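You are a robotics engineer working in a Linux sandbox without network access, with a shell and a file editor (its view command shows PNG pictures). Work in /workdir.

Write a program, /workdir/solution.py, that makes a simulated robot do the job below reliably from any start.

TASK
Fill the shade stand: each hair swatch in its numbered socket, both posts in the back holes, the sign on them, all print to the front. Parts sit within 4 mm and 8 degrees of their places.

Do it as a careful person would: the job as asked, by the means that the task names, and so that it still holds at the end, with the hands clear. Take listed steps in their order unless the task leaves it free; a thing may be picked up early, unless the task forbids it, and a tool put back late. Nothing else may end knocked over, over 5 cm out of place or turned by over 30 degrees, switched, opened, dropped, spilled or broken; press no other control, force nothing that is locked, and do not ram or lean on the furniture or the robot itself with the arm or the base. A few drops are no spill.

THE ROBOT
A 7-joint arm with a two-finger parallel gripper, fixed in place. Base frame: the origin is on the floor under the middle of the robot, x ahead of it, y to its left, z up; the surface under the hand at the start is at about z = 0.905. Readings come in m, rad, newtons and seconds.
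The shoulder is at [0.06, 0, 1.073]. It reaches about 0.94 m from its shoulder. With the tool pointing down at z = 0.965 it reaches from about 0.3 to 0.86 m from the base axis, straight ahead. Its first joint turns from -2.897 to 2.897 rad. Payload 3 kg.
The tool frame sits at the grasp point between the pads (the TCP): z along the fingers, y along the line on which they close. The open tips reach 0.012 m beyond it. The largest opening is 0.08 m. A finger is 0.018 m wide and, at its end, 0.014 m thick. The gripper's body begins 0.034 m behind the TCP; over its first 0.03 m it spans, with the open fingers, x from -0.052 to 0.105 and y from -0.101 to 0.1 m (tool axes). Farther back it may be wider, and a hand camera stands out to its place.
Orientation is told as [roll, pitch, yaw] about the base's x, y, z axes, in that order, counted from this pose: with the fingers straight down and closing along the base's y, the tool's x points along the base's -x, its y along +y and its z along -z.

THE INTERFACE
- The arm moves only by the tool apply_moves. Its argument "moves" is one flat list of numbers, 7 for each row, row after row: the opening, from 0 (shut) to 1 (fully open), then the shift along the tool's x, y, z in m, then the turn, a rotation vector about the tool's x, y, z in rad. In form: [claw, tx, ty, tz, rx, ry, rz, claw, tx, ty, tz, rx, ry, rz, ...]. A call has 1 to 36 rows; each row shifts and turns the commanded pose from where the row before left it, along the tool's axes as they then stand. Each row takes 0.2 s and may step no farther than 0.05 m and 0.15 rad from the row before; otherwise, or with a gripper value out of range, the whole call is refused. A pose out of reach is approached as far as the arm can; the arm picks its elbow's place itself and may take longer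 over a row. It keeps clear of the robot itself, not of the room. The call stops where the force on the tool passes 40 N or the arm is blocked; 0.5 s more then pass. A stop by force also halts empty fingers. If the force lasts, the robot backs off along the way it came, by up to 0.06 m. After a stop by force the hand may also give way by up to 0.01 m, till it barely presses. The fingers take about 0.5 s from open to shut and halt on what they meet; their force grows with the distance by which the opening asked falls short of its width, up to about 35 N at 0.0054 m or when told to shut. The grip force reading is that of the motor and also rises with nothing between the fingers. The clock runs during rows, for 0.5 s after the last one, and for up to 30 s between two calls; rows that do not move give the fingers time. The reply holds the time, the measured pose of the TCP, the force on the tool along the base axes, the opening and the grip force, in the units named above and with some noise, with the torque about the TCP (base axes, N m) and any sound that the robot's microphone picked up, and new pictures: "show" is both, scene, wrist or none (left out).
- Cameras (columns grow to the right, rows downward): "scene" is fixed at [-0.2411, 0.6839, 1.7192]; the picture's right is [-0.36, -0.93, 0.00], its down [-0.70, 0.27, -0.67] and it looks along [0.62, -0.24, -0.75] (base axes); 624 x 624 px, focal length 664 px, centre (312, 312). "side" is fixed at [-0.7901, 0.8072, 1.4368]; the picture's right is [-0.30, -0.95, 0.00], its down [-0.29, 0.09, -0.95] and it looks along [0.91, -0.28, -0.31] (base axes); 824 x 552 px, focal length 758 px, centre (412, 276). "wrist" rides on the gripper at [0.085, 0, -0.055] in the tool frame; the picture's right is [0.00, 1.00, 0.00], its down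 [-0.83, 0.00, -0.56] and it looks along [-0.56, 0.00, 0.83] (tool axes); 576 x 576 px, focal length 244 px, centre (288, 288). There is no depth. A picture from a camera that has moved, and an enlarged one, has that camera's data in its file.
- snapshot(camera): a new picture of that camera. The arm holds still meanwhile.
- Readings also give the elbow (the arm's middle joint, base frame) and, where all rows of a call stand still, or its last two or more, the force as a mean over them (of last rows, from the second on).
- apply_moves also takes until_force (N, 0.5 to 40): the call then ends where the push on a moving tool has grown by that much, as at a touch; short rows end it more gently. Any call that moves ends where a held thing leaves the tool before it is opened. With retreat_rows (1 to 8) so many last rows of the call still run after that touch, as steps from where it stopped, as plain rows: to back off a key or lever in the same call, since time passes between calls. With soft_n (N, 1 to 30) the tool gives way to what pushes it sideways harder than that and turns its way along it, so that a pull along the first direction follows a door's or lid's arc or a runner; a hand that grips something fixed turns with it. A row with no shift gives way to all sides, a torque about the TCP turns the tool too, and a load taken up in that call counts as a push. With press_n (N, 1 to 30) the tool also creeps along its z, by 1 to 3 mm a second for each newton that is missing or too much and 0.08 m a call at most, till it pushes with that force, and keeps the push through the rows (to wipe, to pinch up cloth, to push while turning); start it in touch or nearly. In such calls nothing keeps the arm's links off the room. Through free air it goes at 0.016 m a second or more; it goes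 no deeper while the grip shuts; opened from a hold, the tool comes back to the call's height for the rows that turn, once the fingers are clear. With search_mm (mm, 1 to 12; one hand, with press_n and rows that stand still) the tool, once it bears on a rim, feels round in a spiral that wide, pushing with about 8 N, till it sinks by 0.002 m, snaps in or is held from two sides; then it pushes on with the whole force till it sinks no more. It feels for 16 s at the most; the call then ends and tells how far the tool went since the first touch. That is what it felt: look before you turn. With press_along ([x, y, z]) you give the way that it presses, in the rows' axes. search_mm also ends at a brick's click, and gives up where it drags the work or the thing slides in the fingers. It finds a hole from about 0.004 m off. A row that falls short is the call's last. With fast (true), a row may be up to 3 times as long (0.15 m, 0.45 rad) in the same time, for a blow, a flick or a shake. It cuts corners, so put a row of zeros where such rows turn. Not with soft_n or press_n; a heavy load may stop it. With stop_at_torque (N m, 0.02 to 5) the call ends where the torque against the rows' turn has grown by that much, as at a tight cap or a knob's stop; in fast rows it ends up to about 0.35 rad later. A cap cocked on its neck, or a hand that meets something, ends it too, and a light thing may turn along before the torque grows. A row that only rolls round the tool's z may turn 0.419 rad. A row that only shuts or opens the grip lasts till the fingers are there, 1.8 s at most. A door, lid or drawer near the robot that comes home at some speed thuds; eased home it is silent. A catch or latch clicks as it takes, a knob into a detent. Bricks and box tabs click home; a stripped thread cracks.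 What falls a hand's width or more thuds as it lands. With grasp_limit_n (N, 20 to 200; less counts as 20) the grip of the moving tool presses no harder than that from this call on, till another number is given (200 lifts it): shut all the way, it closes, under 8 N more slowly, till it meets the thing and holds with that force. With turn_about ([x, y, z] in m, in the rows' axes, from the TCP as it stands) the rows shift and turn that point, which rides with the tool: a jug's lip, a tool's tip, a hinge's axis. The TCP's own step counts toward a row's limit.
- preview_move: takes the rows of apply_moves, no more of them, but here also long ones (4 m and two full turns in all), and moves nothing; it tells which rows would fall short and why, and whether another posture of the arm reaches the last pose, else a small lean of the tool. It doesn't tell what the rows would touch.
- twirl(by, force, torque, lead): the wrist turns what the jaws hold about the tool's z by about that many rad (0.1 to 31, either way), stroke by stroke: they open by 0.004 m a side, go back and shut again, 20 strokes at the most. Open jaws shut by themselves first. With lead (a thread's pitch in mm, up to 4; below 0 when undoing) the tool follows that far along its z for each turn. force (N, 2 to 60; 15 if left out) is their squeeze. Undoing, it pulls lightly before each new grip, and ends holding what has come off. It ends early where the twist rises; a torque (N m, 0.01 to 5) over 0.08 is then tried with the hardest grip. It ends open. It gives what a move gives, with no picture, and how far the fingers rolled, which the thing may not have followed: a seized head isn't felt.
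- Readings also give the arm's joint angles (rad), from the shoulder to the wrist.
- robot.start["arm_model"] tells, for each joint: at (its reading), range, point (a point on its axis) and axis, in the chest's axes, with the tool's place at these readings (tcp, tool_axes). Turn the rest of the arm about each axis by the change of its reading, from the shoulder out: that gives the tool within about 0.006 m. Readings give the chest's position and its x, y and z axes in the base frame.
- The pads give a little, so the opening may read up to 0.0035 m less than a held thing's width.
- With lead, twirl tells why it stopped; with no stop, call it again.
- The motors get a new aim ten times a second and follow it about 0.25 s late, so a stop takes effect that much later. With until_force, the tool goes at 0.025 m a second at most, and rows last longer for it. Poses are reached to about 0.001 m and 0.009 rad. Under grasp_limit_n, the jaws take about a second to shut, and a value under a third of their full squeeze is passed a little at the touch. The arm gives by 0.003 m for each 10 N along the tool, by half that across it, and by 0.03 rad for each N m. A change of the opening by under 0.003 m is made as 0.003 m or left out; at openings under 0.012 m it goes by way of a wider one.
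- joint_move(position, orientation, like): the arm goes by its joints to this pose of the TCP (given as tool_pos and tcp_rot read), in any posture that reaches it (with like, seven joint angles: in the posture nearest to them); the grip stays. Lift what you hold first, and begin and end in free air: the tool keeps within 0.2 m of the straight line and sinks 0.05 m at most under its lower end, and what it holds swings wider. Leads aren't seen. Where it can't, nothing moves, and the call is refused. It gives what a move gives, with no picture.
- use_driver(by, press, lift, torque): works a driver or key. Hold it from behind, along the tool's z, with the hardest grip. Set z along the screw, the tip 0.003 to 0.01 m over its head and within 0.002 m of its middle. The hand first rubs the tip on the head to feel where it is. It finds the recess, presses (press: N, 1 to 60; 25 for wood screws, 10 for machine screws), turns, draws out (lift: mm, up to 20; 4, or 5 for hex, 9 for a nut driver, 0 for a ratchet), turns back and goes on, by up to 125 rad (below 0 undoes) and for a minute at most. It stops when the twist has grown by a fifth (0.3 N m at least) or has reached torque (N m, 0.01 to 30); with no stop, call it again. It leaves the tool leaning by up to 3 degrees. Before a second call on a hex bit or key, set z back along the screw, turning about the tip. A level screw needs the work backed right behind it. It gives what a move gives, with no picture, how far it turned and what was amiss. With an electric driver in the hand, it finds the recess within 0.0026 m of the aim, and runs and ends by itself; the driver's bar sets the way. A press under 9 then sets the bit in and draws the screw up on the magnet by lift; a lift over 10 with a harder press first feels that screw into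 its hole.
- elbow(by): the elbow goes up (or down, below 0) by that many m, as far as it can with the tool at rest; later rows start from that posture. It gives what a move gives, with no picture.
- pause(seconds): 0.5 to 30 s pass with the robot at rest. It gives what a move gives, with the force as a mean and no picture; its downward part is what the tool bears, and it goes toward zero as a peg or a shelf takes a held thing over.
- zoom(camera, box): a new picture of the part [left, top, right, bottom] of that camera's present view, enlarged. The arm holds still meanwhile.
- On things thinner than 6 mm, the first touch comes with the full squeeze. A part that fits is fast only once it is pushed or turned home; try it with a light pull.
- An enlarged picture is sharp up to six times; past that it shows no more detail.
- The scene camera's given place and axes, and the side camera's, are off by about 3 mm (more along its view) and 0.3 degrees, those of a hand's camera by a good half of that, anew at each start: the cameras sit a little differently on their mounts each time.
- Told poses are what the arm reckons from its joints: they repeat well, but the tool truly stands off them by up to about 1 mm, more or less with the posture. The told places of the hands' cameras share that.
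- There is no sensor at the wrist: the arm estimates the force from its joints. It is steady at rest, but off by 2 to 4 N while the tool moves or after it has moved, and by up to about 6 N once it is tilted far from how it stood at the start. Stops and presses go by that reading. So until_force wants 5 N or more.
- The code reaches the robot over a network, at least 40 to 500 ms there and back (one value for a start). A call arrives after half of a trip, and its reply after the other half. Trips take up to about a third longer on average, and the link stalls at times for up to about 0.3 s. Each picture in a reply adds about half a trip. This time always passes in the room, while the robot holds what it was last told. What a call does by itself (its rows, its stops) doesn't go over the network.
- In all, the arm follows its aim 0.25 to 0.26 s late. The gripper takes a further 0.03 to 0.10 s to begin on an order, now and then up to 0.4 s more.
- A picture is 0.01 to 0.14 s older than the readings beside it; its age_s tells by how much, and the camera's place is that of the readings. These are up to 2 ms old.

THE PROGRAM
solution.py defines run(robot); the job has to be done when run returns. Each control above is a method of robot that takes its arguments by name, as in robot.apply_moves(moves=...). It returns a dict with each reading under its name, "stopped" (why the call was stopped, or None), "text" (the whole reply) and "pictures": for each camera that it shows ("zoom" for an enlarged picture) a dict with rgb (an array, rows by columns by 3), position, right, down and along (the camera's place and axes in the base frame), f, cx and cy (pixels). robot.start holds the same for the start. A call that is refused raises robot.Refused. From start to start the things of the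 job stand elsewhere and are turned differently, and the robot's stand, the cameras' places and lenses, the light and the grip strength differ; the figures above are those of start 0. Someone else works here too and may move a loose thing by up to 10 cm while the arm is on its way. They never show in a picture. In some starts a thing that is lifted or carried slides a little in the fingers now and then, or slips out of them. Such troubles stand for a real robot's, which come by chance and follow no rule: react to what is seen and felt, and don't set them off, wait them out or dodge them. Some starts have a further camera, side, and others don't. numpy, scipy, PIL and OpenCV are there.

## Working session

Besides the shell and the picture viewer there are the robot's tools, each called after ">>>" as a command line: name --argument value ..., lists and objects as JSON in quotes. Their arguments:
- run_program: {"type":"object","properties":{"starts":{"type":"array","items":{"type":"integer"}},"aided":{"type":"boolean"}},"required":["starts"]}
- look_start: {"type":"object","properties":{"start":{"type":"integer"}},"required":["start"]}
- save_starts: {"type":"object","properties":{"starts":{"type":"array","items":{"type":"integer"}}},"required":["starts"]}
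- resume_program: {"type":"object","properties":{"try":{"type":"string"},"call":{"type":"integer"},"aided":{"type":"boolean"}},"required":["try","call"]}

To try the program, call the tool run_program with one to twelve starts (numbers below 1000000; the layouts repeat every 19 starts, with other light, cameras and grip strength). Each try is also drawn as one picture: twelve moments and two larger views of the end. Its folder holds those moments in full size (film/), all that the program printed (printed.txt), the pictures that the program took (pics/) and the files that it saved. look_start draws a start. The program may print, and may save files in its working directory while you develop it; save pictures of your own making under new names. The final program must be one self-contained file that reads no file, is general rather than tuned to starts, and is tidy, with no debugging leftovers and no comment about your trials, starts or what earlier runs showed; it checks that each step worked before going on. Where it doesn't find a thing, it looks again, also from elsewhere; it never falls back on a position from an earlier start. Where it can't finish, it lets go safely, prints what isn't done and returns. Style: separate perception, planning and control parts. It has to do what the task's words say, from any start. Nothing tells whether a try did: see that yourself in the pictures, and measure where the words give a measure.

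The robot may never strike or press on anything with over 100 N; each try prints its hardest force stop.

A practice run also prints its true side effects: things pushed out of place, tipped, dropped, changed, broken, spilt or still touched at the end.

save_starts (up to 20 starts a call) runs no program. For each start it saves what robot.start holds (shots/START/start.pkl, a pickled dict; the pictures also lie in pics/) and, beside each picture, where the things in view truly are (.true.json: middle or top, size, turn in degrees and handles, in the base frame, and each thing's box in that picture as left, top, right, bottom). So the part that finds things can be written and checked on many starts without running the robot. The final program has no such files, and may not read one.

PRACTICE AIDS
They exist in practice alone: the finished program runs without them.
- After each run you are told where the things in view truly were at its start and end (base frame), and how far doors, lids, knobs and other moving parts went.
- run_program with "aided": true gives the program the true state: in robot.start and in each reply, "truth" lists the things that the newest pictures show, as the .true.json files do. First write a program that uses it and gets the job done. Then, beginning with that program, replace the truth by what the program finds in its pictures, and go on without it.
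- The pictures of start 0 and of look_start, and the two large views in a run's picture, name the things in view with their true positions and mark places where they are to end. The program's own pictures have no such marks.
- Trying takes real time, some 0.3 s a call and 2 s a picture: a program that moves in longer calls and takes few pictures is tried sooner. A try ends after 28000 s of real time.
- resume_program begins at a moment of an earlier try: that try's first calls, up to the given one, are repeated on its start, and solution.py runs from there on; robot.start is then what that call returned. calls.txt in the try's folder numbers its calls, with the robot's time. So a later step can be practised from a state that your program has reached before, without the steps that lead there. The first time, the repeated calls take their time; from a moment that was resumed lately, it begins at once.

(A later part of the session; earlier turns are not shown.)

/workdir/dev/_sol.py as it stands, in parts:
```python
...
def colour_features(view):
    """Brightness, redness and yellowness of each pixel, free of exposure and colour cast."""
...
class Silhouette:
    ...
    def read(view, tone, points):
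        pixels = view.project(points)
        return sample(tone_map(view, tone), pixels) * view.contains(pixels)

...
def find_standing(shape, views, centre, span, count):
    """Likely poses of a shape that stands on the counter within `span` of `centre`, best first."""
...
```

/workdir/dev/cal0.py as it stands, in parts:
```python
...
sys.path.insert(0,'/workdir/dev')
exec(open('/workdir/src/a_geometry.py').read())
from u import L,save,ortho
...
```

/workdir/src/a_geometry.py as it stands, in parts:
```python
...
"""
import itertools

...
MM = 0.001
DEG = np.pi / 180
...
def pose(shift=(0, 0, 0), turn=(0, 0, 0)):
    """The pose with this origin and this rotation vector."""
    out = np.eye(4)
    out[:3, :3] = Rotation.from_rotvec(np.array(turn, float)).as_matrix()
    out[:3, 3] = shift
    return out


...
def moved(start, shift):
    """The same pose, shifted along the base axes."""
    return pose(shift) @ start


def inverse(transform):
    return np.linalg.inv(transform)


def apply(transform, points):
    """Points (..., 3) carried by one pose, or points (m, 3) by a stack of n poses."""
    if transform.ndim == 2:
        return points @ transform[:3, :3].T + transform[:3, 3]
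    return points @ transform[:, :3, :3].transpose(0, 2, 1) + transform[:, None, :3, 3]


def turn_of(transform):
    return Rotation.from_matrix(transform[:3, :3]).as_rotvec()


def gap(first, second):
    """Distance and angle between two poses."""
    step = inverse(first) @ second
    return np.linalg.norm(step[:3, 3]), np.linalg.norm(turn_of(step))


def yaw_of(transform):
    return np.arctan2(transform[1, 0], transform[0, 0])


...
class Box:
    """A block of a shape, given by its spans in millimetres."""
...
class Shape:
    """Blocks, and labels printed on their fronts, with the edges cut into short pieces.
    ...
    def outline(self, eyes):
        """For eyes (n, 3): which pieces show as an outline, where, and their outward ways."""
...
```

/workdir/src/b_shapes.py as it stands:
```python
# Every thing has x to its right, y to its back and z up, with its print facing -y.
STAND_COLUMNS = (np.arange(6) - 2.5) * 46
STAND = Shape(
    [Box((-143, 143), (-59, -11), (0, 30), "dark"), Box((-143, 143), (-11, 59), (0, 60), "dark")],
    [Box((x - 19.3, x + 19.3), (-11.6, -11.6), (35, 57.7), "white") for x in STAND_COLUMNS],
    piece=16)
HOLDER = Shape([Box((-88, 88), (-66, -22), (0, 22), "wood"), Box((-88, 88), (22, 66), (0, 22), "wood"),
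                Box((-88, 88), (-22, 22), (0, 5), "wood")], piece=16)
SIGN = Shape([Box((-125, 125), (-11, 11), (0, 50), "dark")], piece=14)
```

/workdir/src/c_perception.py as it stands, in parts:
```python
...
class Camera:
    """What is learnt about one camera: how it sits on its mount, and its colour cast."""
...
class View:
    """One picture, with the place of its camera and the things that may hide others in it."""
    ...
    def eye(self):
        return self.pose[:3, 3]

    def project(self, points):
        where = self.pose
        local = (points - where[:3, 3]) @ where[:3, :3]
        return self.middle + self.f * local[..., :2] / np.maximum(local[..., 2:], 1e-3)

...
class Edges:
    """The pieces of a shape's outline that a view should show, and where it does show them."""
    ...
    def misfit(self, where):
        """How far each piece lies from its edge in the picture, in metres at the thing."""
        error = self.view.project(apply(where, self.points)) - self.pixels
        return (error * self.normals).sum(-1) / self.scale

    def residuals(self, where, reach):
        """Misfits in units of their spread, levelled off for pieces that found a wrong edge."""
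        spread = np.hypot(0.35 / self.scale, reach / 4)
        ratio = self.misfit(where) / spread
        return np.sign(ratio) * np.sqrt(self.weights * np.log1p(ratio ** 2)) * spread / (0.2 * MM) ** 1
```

```bash
cd /workdir; df -h . | tail -1; python3 - <<'EOF'
s=open('src/c_perception.py').read()
i=s.index("    def residuals(self, where, reach):")
s=s[:i]+'''    def residuals(self, where, reach):
        """Misfits in units of their noise, levelled off for pieces that found a wrong edge."""
        noise = np.hypot(0.35 / self.scale, 0.1 * MM)
        knee = np.maximum(1.5 * noise, reach / 4)
        ratio = self.misfit(where) / knee
        return np.sign(ratio) * np.sqrt(self.weights * np.log1p(ratio ** 2)) * knee / noise

    def matched(self, where):
        near = np.abs(self.misfit(where)) < np.hypot(0.8 / self.scale, 0.35 * MM)
        return int((near & (self.weights > 0.1)).sum())


def support(edge_sets, where):
    """The share of the expected outline that the pictures show."""
    expected = sum(edges.expected for edges in edge_sets)
    return sum(edges.matched(where) for edges in edge_sets) / max(expected, 8)


def fit(shape, start, views, spread, reaches, blockers=(), about=None):
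    """Fits the shape's outline to the views; returns its pose and the outline's support.

    `spread` tells how far the pose may differ from `start` (mm and degrees, in the frame
    `about`), `reaches` how far from the outline each round looks for edges (mm).
    """
    about = start @ pose(shape.centre) if about is None else about
    spread = np.array(spread) * np.repeat([MM, DEG], 3)
    free, local = spread > 0, inverse(about) @ start

    def place(values):
        step = np.zeros(6)
        step[free] = values * spread[free]
        return about @ pose(step[:3], step[3:]) @ local

    def residuals(values):
        where = place(values)
        return np.concatenate([edges.residuals(where, reach) for edges in edge_sets] + [values])

    values = np.zeros(free.sum())
    for reach in np.array(reaches) * MM:
        edge_sets = [Edges(view, shape, place(values), reach, blockers) for view in views]
        values = least_squares(residuals, values, max_nfev=15).x
    edge_sets = [Edges(view, shape, place(values), 1.5 * MM, blockers) for view in views]
    return place(values), support(edge_sets, place(values))


def calibrate(camera, views, stand, blockers, reaches, stand_known=False):
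    """Finds how the camera sits on its mount, together with the stand's pose, from its outline."""
    spread = np.array([4, 4, 6, 6, 6, 6, 20, 20, 1, 50]) * MM
    spread[6:] *= not stand_known

    def place(values):
        step = values * spread
        camera.offset = pose(step[:3], step[3:6])
        return stand @ pose(step[6:9], step[9] * Z)

    def residuals(values):
        where = place(values)
        return np.concatenate([0.5 * edges.residuals(where, reach) for edges in edge_sets] + [values])

    values = np.zeros(10)
    for reach in np.array(reaches) * MM:
        where = place(values)
        edge_sets = [Edges(view, STAND, where, reach, blockers) for view in views]
        values = least_squares(residuals, values, max_nfev=20).x
    where = place(values)
    return where, support(edge_sets, where)


'''
open('src/c_perception.py','w').write(s)
EOF
cat >> src/b_shapes.py <<'EOF'
POST = Shape([Box((-6, 6), (-6, 6), (0, 125), "gold", 1.0)], piece=8)
SWATCH = Shape([Box((-7, 7), (-3.5, 3.5), (0, 18), "white", 1.0),
                Box((-13, 13), (-8, 8), (16, 36), "white", 1.5),
                Box((-12.5, 12.5), (-6, 6), (36, 82), "hair", sharp=False)], piece=4)


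def hand_shape(opening):
    """The hand in the tool frame, with its fingers this far apart."""
    half = opening / MM / 2
    boxes = [Box((-21, 21), (-103, 103), (-120, -36)), Box((-53, -29), (-18, 18), (-88, -49)),
             Box((76, 111), (-13, 13), (-88, -52)), Box((20, 85), (-7, 7), (-105, -72)),
             Box((-46, 46), (-92, 106), (-260, -112))]
    for side in (-1, 1):
        boxes += [Box((-9, 9), sorted((side * half, side * (half + 14.5))), (-10, 10)),
                  Box((-11, 11), sorted((side * (half + 8), side * (half + 27))), (-36, -10))]
    return Shape(boxes, piece=1000)


EOF
cat > src/m_arm.py <<'EOF'
# ======================================================================================
# Control
# ======================================================================================

FULL_OPENING = 0.08


class Arm:
    """Moves the tool to poses in the base frame and keeps the latest readings."""

    def __init__(self, robot):
        self.robot, self.reading = robot, robot.start
        self.aim = self.tool
        self.opening = min(self.width, FULL_OPENING)

    @property
    def tool(self):
        turn = Rotation.from_euler("xyz", self.reading["tcp_rot"]).as_rotvec()
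        return pose(self.reading["tool_pos"], turn) @ TOOL_DOWN

    @property
    def width(self):
        return self.reading["width"]

    def follow(self, waypoints, step=40 * MM, **guard):
        """Goes through the waypoints; returns why it was stopped, or None."""
        route = subdivide([self.aim] + list(waypoints), step, 0.13)
        for first in range(0, len(route) - 1, 36):
            part = route[first:first + 37]
            stopped = self.send([inverse(a) @ b for a, b in itertools.pairwise(part)], **guard)
            self.aim = self.tool if stopped else part[-1]
            if stopped:
                return stopped
        return None

    def send(self, steps, **guard):
        rows = [[self.opening / FULL_OPENING, *step[:3, 3], *turn_of(step)] for step in steps]
        self.reading = self.robot.apply_moves(moves=np.ravel(rows).tolist(), **guard)
        return self.reading["stopped"]

    def set_opening(self, opening):
        self.opening = opening
        self.send([np.eye(4)] * 2)


class Eyes:
    """Takes pictures and turns them into views."""

    def __init__(self, robot, arm):
        self.robot, self.arm = robot, arm
        self.cameras = {name: Camera() for name in robot.start["pictures"]}
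        self.first = {name: View(picture, self.cameras[name])
                      for name, picture in robot.start["pictures"].items()}
        self.mount = inverse(arm.tool) @ self.first["wrist"].told
        for view in self.first.values():
            colour_features(view)

    def look(self, name="wrist", at=None, margin=12):
        """A new view; with points `at`, one that is enlarged to just show them."""
        whole = self.first[name]
        if at is None:
            picture = self.robot.snapshot(camera=name)["pictures"][name]
        else:
            if name == "wrist":
                whole = whole.from_elsewhere(self.arm.tool @ self.mount)
            picture = self.robot.zoom(camera=name, box=zoom_box(whole, at, margin))["pictures"]["zoom"]
        view = View(picture, self.cameras[name])
        tool = view.told @ inverse(self.mount) if name == "wrist" else self.arm.tool
        view.hand = (hand_shape(self.arm.width), tool)
        return view


def zoom_box(view, points, margin):
    pixels = np.clip(view.project(points), 0, view.size)
    low, high = pixels.min(0) - margin, pixels.max(0) + margin
    size = view.size * np.clip(((high - low) / view.size).max(), 1 / 6, 1)
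    corner = np.clip((low + high - size) / 2, 0, view.size - size)
    return [int(round(value)) for value in (*corner, *(corner + size))]


EOF
cat > src/h_plan.py <<'EOF'
# ======================================================================================
# Planning
# ======================================================================================

TOOL_DOWN = pose(turn=np.pi * Y)


def upright_tool(position, yaw, pitch=0.0):
    """The tool pointing down with its camera on the side opposite to the heading `yaw`."""
    return pose(position, yaw * Z) @ TOOL_DOWN @ pose(turn=pitch * Y)


def subdivide(waypoints, shift, turn):
    """The path through the waypoints in steps no longer than these."""
    route = [waypoints[0]]
    for start, end in itertools.pairwise(waypoints):
        distance, angle = gap(start, end)
        count = max(1, int(np.ceil(max(distance / shift, angle / turn))))
        whole = turn_of(inverse(start) @ end)
        for share in np.arange(1, count + 1) / count:
            route.append(moved(start @ pose(turn=share * whole), share * (end - start)[:3, 3]))
    return route


EOF
python3 - <<'EOF'
s=open('/workdir/src/c_perception.py').read()
s=s.replace('''    def project(self, points):''','''    def from_elsewhere(self, told):
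        other = copy.copy(self)
        other.told = told
        return other

    def project(self, points):''')
open('/workdir/src/c_perception.py','w').write(s)
s=open('/workdir/src/a_geometry.py').read()
s=s.replace("import itertools","import copy\nimport itertools")
open('/workdir/src/a_geometry.py','w').write(s)
EOF
cat > dev/hook.py <<'EOF'


# ---- development recorder ----
import pickle as _pk, time as _tm
class _Rec:
    def __init__(s, robot):
        s._r = robot; s.start = robot.start; s.Refused = robot.Refused; s.log = []; s._add('start', {}, robot.start)
    def _add(s, name, kw, r):
        d = {k: v for k, v in r.items() if k != 'pictures'}
        d['pictures'] = {c: {k: v for k, v in p.items() if k != 'rgb'} for c, p in r.get('pictures', {}).items()}
        s.log.append((name, kw, d))
        if 'truth' in r: _TRUTH[:] = r['truth']
    def __getattr__(s, name):
        f = getattr(s._r, name)
        def g(**kw):
            r = f(**kw); s._add(name, kw, r); return r
        return g
_TRUTH = []
_run = run
def run(robot):
    rec = _Rec(robot); globals()['_REC'] = rec; t0 = _tm.process_time()
    try:
        _run(rec)
    finally:
        _pk.dump(rec.log, open('log.pkl', 'wb')); print('cpu', round(_tm.process_time() - t0, 1))
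EOF
cat > dev/exp1.py <<'EOF'
def run(robot):
    arm=Arm(robot); eyes=Eyes(robot,arm); keep={}
    def shot(tag,*a,**k):
        v=eyes.look(*a,**k); keep[tag]=(v.rgb.astype(np.uint8),v.f,v.middle,v.told,v.hand[1],arm.width); return v
    stand=find_standing(STAND,[eyes.first['scene'],eyes.first['wrist']],(0,0),0.9,3)[0][1]
    def tool(W,p,yaw,pitch=0): return upright_tool(apply(W,np.array(p)*MM),yaw_of(W)+yaw*DEG,pitch*DEG)
    arm.follow([tool(stand,(0,-20,330),90)]); top=shot('top')
    stand,s=fit(STAND,stand,[top],(15,15,0,0,0,3),(16,10,5,3)); print('stand',stand[:3,3],yaw_of(stand)/DEG,s)
    holders=find_standing(HOLDER,[top,eyes.first['scene']],stand[:3,3],0.55,6)
    print([(round(sc,2),W[:2,3].round(3),round(yaw_of(W)/DEG)) for sc,W in holders])
    signs=find_standing(SIGN,[top,eyes.first['scene']],stand[:3,3],0.35,6)
    print([(round(sc,2),W[:2,3].round(3),round(yaw_of(W)/DEG)) for sc,W in signs])
    vs=[]
    for i,(p,yaw,pitch) in enumerate((((0,-10,230),90,0),((0,0,230),90,25),((0,0,215),135,0),((0,0,220),225,0),((0,0,230),180,0),((-60,0,170),180,0),((60,0,170),180,0),((60,0,170),180,-20))):
        arm.follow([tool(stand,p,yaw,pitch)]); vs.append(shot(f'cal{i}',at=apply(stand,STAND.corners)))
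    stand,s=calibrate(eyes.cameras['wrist'],vs,stand,[],(6,4,2,1,1)); off=eyes.cameras['wrist'].offset
    print('stand',stand[:3,3],yaw_of(stand)/DEG,s,off[:3,3],turn_of(off))
    keep['stand']=stand; keep['offset']=off; keep['truth']=robot.start['truth']; keep['mount']=eyes.mount
    T={t['name']:t for t in robot.start['truth']}
    for n,du in (('green hair swatch',0.022),('black hair swatch',-0.022)):
        t=T[n]; W=pose(t['centre'][:2]+[0.905],(0,0,t['yaw']*DEG))@pose((du,0.044,0)); keep['H'+n[:5]]=W
        arm.follow([moved(arm.aim,Z*(1.15-arm.aim[2,3]))])
        for i,(p,yaw) in enumerate((((0,-45,190),90),((0,-95,160),90),((0,0,200),180))):
            arm.follow([tool(W,p,yaw)]); shot(f'{n[:5]}{i}',at=apply(W,HOLDER.corners))
    for n,u in (('black hair swatch',-115),('cream hair swatch',115)):
        t=T[n]; P=pose(t['centre'][:2]+[0.911],(0,0,t['yaw']*DEG))
        arm.opening=0.036
        arm.follow([tool(P,(0,0,240),180),tool(P,(0,0,125),180)]); shot(n[:5]+'hover'); shot(n[:5]+'hoverz',at=apply(P,SWATCH.corners))
        arm.follow([tool(P,(0,0,70),180)],8*MM,until_force=8); arm.set_opening(0); keep[n[:5]+'grip']=G=inverse(arm.tool)@P
        arm.follow([tool(P,(0,0,95),180)],6*MM); arm.follow([tool(P,(0,0,175),180)],20*MM)
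        shot(n[:5]+'held',at=apply(arm.tool@G,SWATCH.corners[:16]),margin=25)
        if arm.follow([tool(stand,(u,-35,180),180),tool(stand,(u,-35,105),180)],20*MM): continue
        shot(n[:5]+'over',at=apply(arm.tool@G,SWATCH.corners[:16]),margin=25); print([t for t in _TRUTH if t['name']==n])
        print(arm.follow([tool(stand,(u,-35,78),180)],5*MM,until_force=12),arm.tool[2,3])
        arm.set_opening(0.036); arm.follow([tool(stand,(u,-35,220),180)])
        Q=stand@pose(np.array((u,-35,14))*MM)
        for i,(p,yaw) in enumerate((((0,-25,125),90),((0,0,130),135),((10,0,125),180))):
            arm.follow([tool(Q,p,yaw)]); shot(f'{n[:5]}seat{i}',at=apply(Q,SWATCH.corners[:16]))
        arm.follow([tool(stand,(u,-35,250),180)])
    _pk.dump(keep,open('keep.pkl','wb'))
EOF
cat src/[a-z]_*.py dev/exp1.py dev/hook.py > solution.py
```

```text
/dev/vda        252G  1.7G   80G   3% /
```

>>> run_program --starts '[1,6]' --aided true

```text
start 1: the program ran to its end; ended at 104 s after 72 calls; force stops 0; side effects: none; picture: runs/006_start1/film.png
truly, at the start (base frame, m): black hair swatch middle [0.613, 0.081, 0.952], turned -61.0 degrees; brown hair swatch middle [0.174, 0.519, 0.952], turned -46.0 degrees; red hair swatch middle [0.67, 0.163, 0.952], turned -61.0 degrees; orange hair swatch middle [0.208, 0.613, 0.952], turned -46.0 degrees; gold hair swatch middle [0.113, 0.582, 0.952], turned -46.0 degrees; cream hair swatch middle [0.592, 0.12, 0.952], turned -61.0 degrees; grey hair swatch middle [0.239, 0.581, 0.952], turned -46.0 degrees; pink hair swatch middle [0.634, 0.043, 0.952], turned -61.0 degrees; purple hair swatch middle [0.205, 0.487, 0.952], turned -46.0 degrees; blue hair swatch middle [0.57, 0.158, 0.952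], turned -61.0 degrees; teal hair swatch middle [0.692, 0.125, 0.952], turned -61.0 degrees; green hair swatch middle [0.143, 0.551, 0.952], turned -46.0 degrees; gold sign post middle [0.178, 0.645, 0.972], turned -46.0 degrees; gold sign post middle [0.713, 0.086, 0.972], turned -61.0 degrees; black shade sign middle [0.411, 0.259, 0.93], turned -38.0 degrees; black shade stand middle [0.445, 0.374, 0.935], turned -45.0 degrees
truly, at the end (base frame, m): black hair swatch middle [0.339, 0.43, 0.96], turned -45.0 degrees; brown hair swatch middle [0.174, 0.519, 0.952], turned -46.0 degrees; red hair swatch middle [0.67, 0.163, 0.952], turned -61.0 degrees; orange hair swatch middle [0.208, 0.613, 0.952], turned -46.0 degrees; gold hair swatch middle [0.113, 0.582, 0.952], turned -46.0 degrees; cream hair swatch middle [0.502, 0.267, 0.96], turned -45.0 degrees; grey hair swatch middle [0.239, 0.581, 0.952], turned -46.0 degrees; pink hair swatch middle [0.634, 0.043, 0.952], turned -61.0 degrees; purple hair swatch middle [0.205, 0.487, 0.952], turned -46.0 degrees; blue hair swatch middle [0.57, 0.158, 0.952], turned -61.0 degrees; teal hair swatch middle [0.692, 0.125, 0.952], turned -61.0 degrees; green hair swatch middle [0.143, 0.551, 0.952], turned -46.0 degrees; gold sign post middle [0.178, 0.645, 0.972], turned -46.0 degrees; gold sign post middle [0.713, 0.086, 0.972], turned -61.0 degrees; black shade sign middle [0.411, 0.259, 0.93], turned -38.0 degrees; black shade stand middle [0.445, 0.374, 0.935], turned -45.0 degrees
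stand [0.44565577 0.37159983 0.905     ] -45.053373131035 0.6585365853658537
[(np.float64(0.47), array([0.634, 0.127]), -67), (np.float64(0.47), array([0.634, 0.127]), 113), (np.float64(0.45), array([0.19 , 0.566]), -46), (np.float64(0.45), array([0.19 , 0.566]), 134), (np.float64(0.43), array([0.622, 0.119]), 119), (np.float64(0.43), array([0.622, 0.119]), -61)]
[(np.float64(0.73), array([0.413, 0.257]), 141), (np.float64(0.73), array([0.413, 0.257]), -39), (np.float64(0.68), array([0.435, 0.241]), 141), (np.float64(0.68), array([0.435, 0.241]), -39), (np.float64(0.67), array([0.392, 0.275]), 141), (np.float64(0.67), array([0.392, 0.275]), -39)]
stand [0.44521943 0.37318895 0.9037231 ] -44.98459059002518 0.8087649402390438 [ 0.00126181 -0.00039656 -0.00029626] [-0.00011145  0.00047334 -0.00093269]
[{'name': 'black hair swatch', 'centre': [0.339, 0.43, 0.979], 'size': [0.026, 0.016, 0.082], 'yaw': -45.0, 'tilt': 1, 'foot_top_z': [0.938, 1.02]}]
stopped in row 6: the force on the tool changed by as much as was asked; the commanded pose now lies on the row's line, as far along as the tool got 0.99
[{'name': 'cream hair swatch', 'centre': [0.501, 0.267, 0.979], 'size': [0.026, 0.016, 0.082], 'yaw': -45.0, 'tilt': 0, 'foot_top_z': [0.938, 1.02]}]
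stopped in row 6: the force on the tool changed by as much as was asked; the commanded pose now lies on the row's line, as far along as the tool got 0.9883
cpu 7.5

start 6: the program ran to its end; ended at 111 s after 72 calls; force stops 0; side effects: none; picture: runs/006_start6/film.png
truly, at the start (base frame, m): black hair swatch middle [0.602, 0.052, 0.952], turned -16.0 degrees; brown hair swatch middle [0.138, 0.451, 0.952], turned -37.0 degrees; red hair swatch middle [0.584, 0.15, 0.952], turned -16.0 degrees; orange hair swatch middle [0.158, 0.549, 0.952], turned -37.0 degrees; gold hair swatch middle [0.068, 0.505, 0.952], turned -37.0 degrees; cream hair swatch middle [0.559, 0.064, 0.952], turned -16.0 degrees; grey hair swatch middle [0.193, 0.523, 0.952], turned -37.0 degrees; pink hair swatch middle [0.644, 0.04, 0.952], turned -16.0 degrees; purple hair swatch middle [0.173, 0.425, 0.952], turned -37.0 degrees; blue hair swatch middle [0.517, 0.076, 0.952], turned -16.0 degrees; teal hair swatch middle [0.626, 0.138, 0.952], turned -16.0 degrees; green hair swatch middle [0.103, 0.478, 0.952], turned -37.0 degrees; gold sign post middle [0.123, 0.576, 0.972], turned -37.0 degrees; gold sign post middle [0.668, 0.126, 0.972], turned -16.0 degrees; black shade sign middle [0.345, 0.224, 0.93], turned -34.0 degrees; wooden swatch holder middle [0.593, 0.101, 0.916], turned -16.0 degrees
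truly, at the end (base frame, m): black hair swatch middle [0.303, 0.395, 0.96], turned -45.0 degrees; brown hair swatch middle [0.138, 0.451, 0.952], turned -37.0 degrees; red hair swatch middle [0.584, 0.15, 0.952], turned -16.0 degrees; orange hair swatch middle [0.158, 0.549, 0.952], turned -37.0 degrees; gold hair swatch middle [0.068, 0.505, 0.952], turned -37.0 degrees; cream hair swatch middle [0.466, 0.233, 0.96], turned -44.0 degrees; grey hair swatch middle [0.193, 0.523, 0.952], turned -37.0 degrees; pink hair swatch middle [0.644, 0.04, 0.952], turned -16.0 degrees; purple hair swatch middle [0.173, 0.425, 0.952], turned -37.0 degrees; blue hair swatch middle [0.517, 0.076, 0.952], turned -16.0 degrees; teal hair swatch middle [0.626, 0.138, 0.952], turned -16.0 degrees; green hair swatch middle [0.103, 0.478, 0.952], turned -37.0 degrees; gold sign post middle [0.123, 0.576, 0.972], turned -37.0 degrees; gold sign post middle [0.668, 0.126, 0.972], turned -16.0 degrees; black shade sign middle [0.345, 0.224, 0.93], turned -34.0 degrees; black shade stand middle [0.409, 0.339, 0.935], turned -45.0 degrees
stand [0.40626163 0.33757638 0.905     ] -45.02033905509401 0.5609756097560976
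[(np.float64(0.4), array([0.158, 0.493]), 144), (np.float64(0.4), array([0.158, 0.493]), -36), (np.float64(0.38), array([0.144, 0.475]), 142), (np.float64(0.38), array([0.144, 0.475]), -38), (np.float64(0.38), array([0.57 , 0.119]), -106), (np.float64(0.38), array([0.57 , 0.119]), 74)]
[(np.float64(0.83), array([0.347, 0.222]), -34), (np.float64(0.83), array([0.347, 0.222]), 146), (np.float64(0.72), array([0.37 , 0.206]), -34), (np.float64(0.72), array([0.37 , 0.206]), 146), (np.float64(0.69), array([0.319, 0.243]), -35), (np.float64(0.69), array([0.319, 0.243]), 145)]
stand [0.40905762 0.33876984 0.90381189] -44.900108240286244 0.8987603305785123 [-0.00204247  0.00052281 -0.00087276] [-0.00461715  0.00079698 -0.00188864]
[{'name': 'black hair swatch', 'centre': [0.303, 0.396, 0.979], 'size': [0.026, 0.016, 0.082], 'yaw': -45.0, 'tilt': 1, 'foot_top_z': [0.938, 1.02]}]
stopped in row 4: the force on the tool changed by as much as was asked; the commanded pose now lies on the row's line, as far along as the tool got 1.0036
[{'name': 'cream hair swatch', 'centre': [0.466, 0.234, 0.98], 'size': [0.026, 0.016, 0.082], 'yaw': -44.0, 'tilt': 1, 'foot_top_z': [0.939, 1.021]}]
stopped in row 4: the force on the tool changed by as much as was asked; the commanded pose now lies on the row's line, as far along as the tool got 1.0016
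cpu 7.5
```

```bash
cd /workdir; ls -la . src dev runs; wc -l src/*.py; cat src/a_geometry.py src/b_shapes.py
```

```text
.:
total 68
drwxr-xr-x  9 agent agent  4096 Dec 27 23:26 .
drwxr-xr-x 22 root  root   4096 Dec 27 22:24 ..
drwxr-xr-x  2 agent agent  4096 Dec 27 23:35 dev
drwxr-xr-x  2 agent agent  4096 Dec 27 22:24 pics
drwxr-xr-x  8 agent agent  4096 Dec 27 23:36 runs
drwxr-xr-x 21 agent agent  4096 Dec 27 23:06 shots
-rw-r--r--  1 agent agent 31256 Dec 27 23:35 solution.py
drwxr-xr-x  2 agent agent  4096 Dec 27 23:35 src
drwxr-xr-x  3 agent agent  4096 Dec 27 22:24 start0
drwxr-xr-x  2 agent agent  4096 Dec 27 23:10 v

dev:
total 84
drwxr-xr-x 2 agent agent  4096 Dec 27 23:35 .
drwxr-xr-x 9 agent agent  4096 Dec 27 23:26 ..
-rw-r--r-- 1 agent agent 19366 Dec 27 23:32 _sol.py
-rw-r--r-- 1 agent agent  1860 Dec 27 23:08 base.py
-rw-r--r-- 1 agent agent   517 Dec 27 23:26 cal0.py
-rw-r--r-- 1 agent agent  1169 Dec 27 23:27 cal1.py
-rw-r--r-- 1 agent agent  1829 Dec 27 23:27 cal2.py
-rw-r--r-- 1 agent agent   440 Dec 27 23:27 cal5.pkl
-rw-r--r-- 1 agent agent  1478 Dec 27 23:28 col.py
-rw-r--r-- 1 agent agent  3251 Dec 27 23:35 exp1.py
-rw-r--r-- 1 agent agent   918 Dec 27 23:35 hook.py
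-rw-r--r-- 1 agent agent  2104 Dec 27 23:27 lib.py
-rw-r--r-- 1 agent agent   670 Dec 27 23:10 m1.py
-rw-r--r-- 1 agent agent   292 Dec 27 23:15 m2.py
-rw-r--r-- 1 agent agent   637 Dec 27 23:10 mont.py
-rw-r--r-- 1 agent agent   694 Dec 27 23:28 t_coarse.py
-rw-r--r-- 1 agent agent  1516 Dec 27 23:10 u.py

runs:
total 32
drwxr-xr-x 8 agent agent 4096 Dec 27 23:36 .
drwxr-xr-x 9 agent agent 4096 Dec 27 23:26 ..
drwxr-xr-x 3 agent agent 4096 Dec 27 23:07 002_start6
drwxr-xr-x 4 agent agent 4096 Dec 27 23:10 003_start3
drwxr-xr-x 4 agent agent 4096 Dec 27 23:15 004_start3
drwxr-xr-x 4 agent agent 4096 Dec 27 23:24 005_start1
drwxr-xr-x 4 agent agent 4096 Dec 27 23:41 006_start1
drwxr-xr-x 4 agent agent 4096 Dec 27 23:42 006_start6

src:
total 48
drwxr-xr-x 2 agent agent 4096 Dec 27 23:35 .
drwxr-xr-x 9 agent agent 4096 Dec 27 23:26 ..
-rw-r--r-- 1 agent agent 6197 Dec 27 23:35 a_geometry.py
-rw-r--r-- 1 agent agent 1490 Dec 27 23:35 b_shapes.py
-rw-r--r-- 1 agent agent 9032 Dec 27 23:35 c_perception.py
-rw-r--r-- 1 agent agent 6228 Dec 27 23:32 d_search.py
-rw-r--r-- 1 agent agent  955 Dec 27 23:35 h_plan.py
-rw-r--r-- 1 agent agent 3185 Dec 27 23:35 m_arm.py
  157 src/a_geometry.py
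   27 src/b_shapes.py
  197 src/c_perception.py
  130 src/d_search.py
   24 src/h_plan.py
   80 src/m_arm.py
  615 total
"""Fill the shade stand: twelve hair swatches, two posts and the sign.

The file has four parts: geometry (the shapes of the things), perception (pictures to
poses), planning (grips and paths that touch nothing) and control (the arm and the job).
Poses are 4 x 4 matrices in the base frame, lengths are in metres unless marked MM.
"""
import copy
import itertools

import cv2
import numpy as np
from scipy.ndimage import gaussian_filter1d
from scipy.optimize import least_squares, linear_sum_assignment
from scipy.spatial.transform import Rotation

# ======================================================================================
# Geometry
# ======================================================================================

MM = 0.001
DEG = np.pi / 180
X, Y, Z = np.eye(3)
TABLE_Z = 0.905


def pose(shift=(0, 0, 0), turn=(0, 0, 0)):
    """The pose with this origin and this rotation vector."""
    out = np.eye(4)
    out[:3, :3] = Rotation.from_rotvec(np.array(turn, float)).as_matrix()
    out[:3, 3] = shift
    return out


def poses(shifts, turns):
    out = np.tile(np.eye(4), (len(shifts), 1, 1))
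    out[:, :3, :3] = Rotation.from_rotvec(turns).as_matrix()
    out[:, :3, 3] = shifts
    return out


def frame(x, y, z, origin):
    out = np.eye(4)
    out[:3] = np.column_stack([x, y, z, origin])
    return out


def moved(start, shift):
    """The same pose, shifted along the base axes."""
    return pose(shift) @ start


def inverse(transform):
    return np.linalg.inv(transform)


def apply(transform, points):
    """Points (..., 3) carried by one pose, or points (m, 3) by a stack of n poses."""
    if transform.ndim == 2:
        return points @ transform[:3, :3].T + transform[:3, 3]
    return points @ transform[:, :3, :3].transpose(0, 2, 1) + transform[:, None, :3, 3]


def turn_of(transform):
    return Rotation.from_matrix(transform[:3, :3]).as_rotvec()


def gap(first, second):
    """Distance and angle between two poses."""
    step = inverse(first) @ second
    return np.linalg.norm(step[:3, 3]), np.linalg.norm(turn_of(step))


def yaw_of(transform):
    return np.arctan2(transform[1, 0], transform[0, 0])


def unit(vectors):
    return vectors / np.maximum(np.linalg.norm(vectors, axis=-1, keepdims=True), 1e-12)


class Box:
    """A block of a shape, given by its spans in millimetres."""

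    def __init__(self, xs, ys, zs, tone=None, radius=0.0, sharp=True):
        self.low, self.high = np.array([xs, ys, zs], float).T * MM
        self.tone, self.radius, self.sharp = tone, radius * MM, sharp
        self.centre, self.half = (self.low + self.high) / 2, (self.high - self.low) / 2

    def distance(self, points):
        """Signed distance of the points from the block."""
        over = np.abs(points - self.centre) - self.half
        return np.linalg.norm(np.maximum(over, 0), axis=-1) + np.minimum(over.max(-1), 0)

    def crossed(self, starts, ends, margin=0.0):
        """Which of the segments pass through the block, grown by the margin."""
        run = ends - starts
        run = np.where(np.abs(run) < 1e-9, 1e-9, run)
        first = (self.low - margin - starts) / run
        second = (self.high + margin - starts) / run
        enter = np.maximum(np.minimum(first, second).max(-1), 0)
        return enter < np.minimum(np.maximum(first, second).min(-1), 1)

    def surface(self, pitch):
        """Points that cover the faces, edges and corners."""
        ticks = [np.linspace(a, b, int(np.ceil((b - a) / pitch)) + 1)
                 for a, b in zip(self.low, self.high)]
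        grid = np.stack(np.meshgrid(*ticks), -1).reshape(-1, 3)
        return grid[self.distance(grid) > -1e-6]


class Shape:
    """Blocks, and labels printed on their fronts, with the edges cut into short pieces.

    Each piece lies between two faces with the normals `first` and `second`; for a label,
    `first` is the normal of its face and `second` points away from the label.
    """

    def __init__(self, boxes, labels=(), piece=10.0):
        self.boxes, self.labels = list(boxes), list(labels)
        self.corners = np.concatenate([box.surface(1.0) for box in self.boxes])
        self.centre = (self.corners.min(0) + self.corners.max(0)) / 2
        rows = []
        for box in self.boxes + self.labels:
            printed = box in self.labels
            for along, (one, two) in enumerate(((1, 2), (0, 2), (1, 0))):
                length = 2 * (box.half[along] - max(box.radius, 1.2 * MM))
                if length <= 0:
                    continue
                count = max(1, round(length / (piece * MM)))
                for sign_one, sign_two in itertools.product((-1,) if printed else (-1, 1), (-1, 1)):
                    first, second = sign_one * np.eye(3)[one], sign_two * np.eye(3)[two]
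                    middle = box.centre + (first + second) * (box.half - box.radius)
                    half = np.eye(3)[along] * length / count / 2
                    rows += [(middle + half * (2 * i + 1 - count), half, first, second,
                              box.radius, printed, box.sharp, box.tone or "") for i in range(count)]
        rows = [row for row in rows if row[5] or self.distance(
            row[0] + (row[2] + row[3]) * (row[4] + 0.3 * MM)) > 0]
        (self.middle, self.half, self.first, self.second,
         self.radius, self.printed, self.sharp, self.tone) = map(np.array, zip(*rows))

    def distance(self, points):
        return np.min([box.distance(points) for box in self.boxes], 0)

    def surface(self, pitch):
        return np.concatenate([box.surface(pitch) for box in self.boxes])

    def outline(self, eyes):
        """For eyes (n, 3): which pieces show as an outline, where, and their outward ways."""
        sight = unit(eyes[:, None] - self.middle)
        first, second = (sight * self.first).sum(-1), (sight * self.second).sum(-1)
        shown = np.where(self.printed, first > 0.12, first * second < 0)
        outward = unit(np.cross(self.half, sight))
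        away = self.second + self.first * ~self.printed[:, None]
        outward *= np.sign((outward * away).sum(-1, keepdims=True))
        return shown, self.middle + outward * self.radius[:, None], outward


# Every thing has x to its right, y to its back and z up, with its print facing -y.
STAND_COLUMNS = (np.arange(6) - 2.5) * 46
STAND = Shape(
    [Box((-143, 143), (-59, -11), (0, 30), "dark"), Box((-143, 143), (-11, 59), (0, 60), "dark")],
    [Box((x - 19.3, x + 19.3), (-11.6, -11.6), (35, 57.7), "white") for x in STAND_COLUMNS],
    piece=16)
HOLDER = Shape([Box((-88, 88), (-66, -22), (0, 22), "wood"), Box((-88, 88), (22, 66), (0, 22), "wood"),
                Box((-88, 88), (-22, 22), (0, 5), "wood")], piece=16)
SIGN = Shape([Box((-125, 125), (-11, 11), (0, 50), "dark")], piece=14)
POST = Shape([Box((-6, 6), (-6, 6), (0, 125), "gold", 1.0)], piece=8)
SWATCH = Shape([Box((-7, 7), (-3.5, 3.5), (0, 18), "white", 1.0),
                Box((-13, 13), (-8, 8), (16, 36), "white", 1.5),
                Box((-12.5, 12.5), (-6, 6), (36, 82), "hair", sharp=False)], piece=4)


def hand_shape(opening):
    """The hand in the tool frame, with its fingers this far apart."""
    half = opening / MM / 2
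    boxes = [Box((-21, 21), (-103, 103), (-120, -36)), Box((-53, -29), (-18, 18), (-88, -49)),
             Box((76, 111), (-13, 13), (-88, -52)), Box((20, 85), (-7, 7), (-105, -72)),
             Box((-46, 46), (-92, 106), (-260, -112))]
    for side in (-1, 1):
        boxes += [Box((-9, 9), sorted((side * half, side * (half + 14.5))), (-10, 10)),
                  Box((-11, 11), sorted((side * (half + 8), side * (half + 27))), (-36, -10))]
    return Shape(boxes, piece=1000)
```

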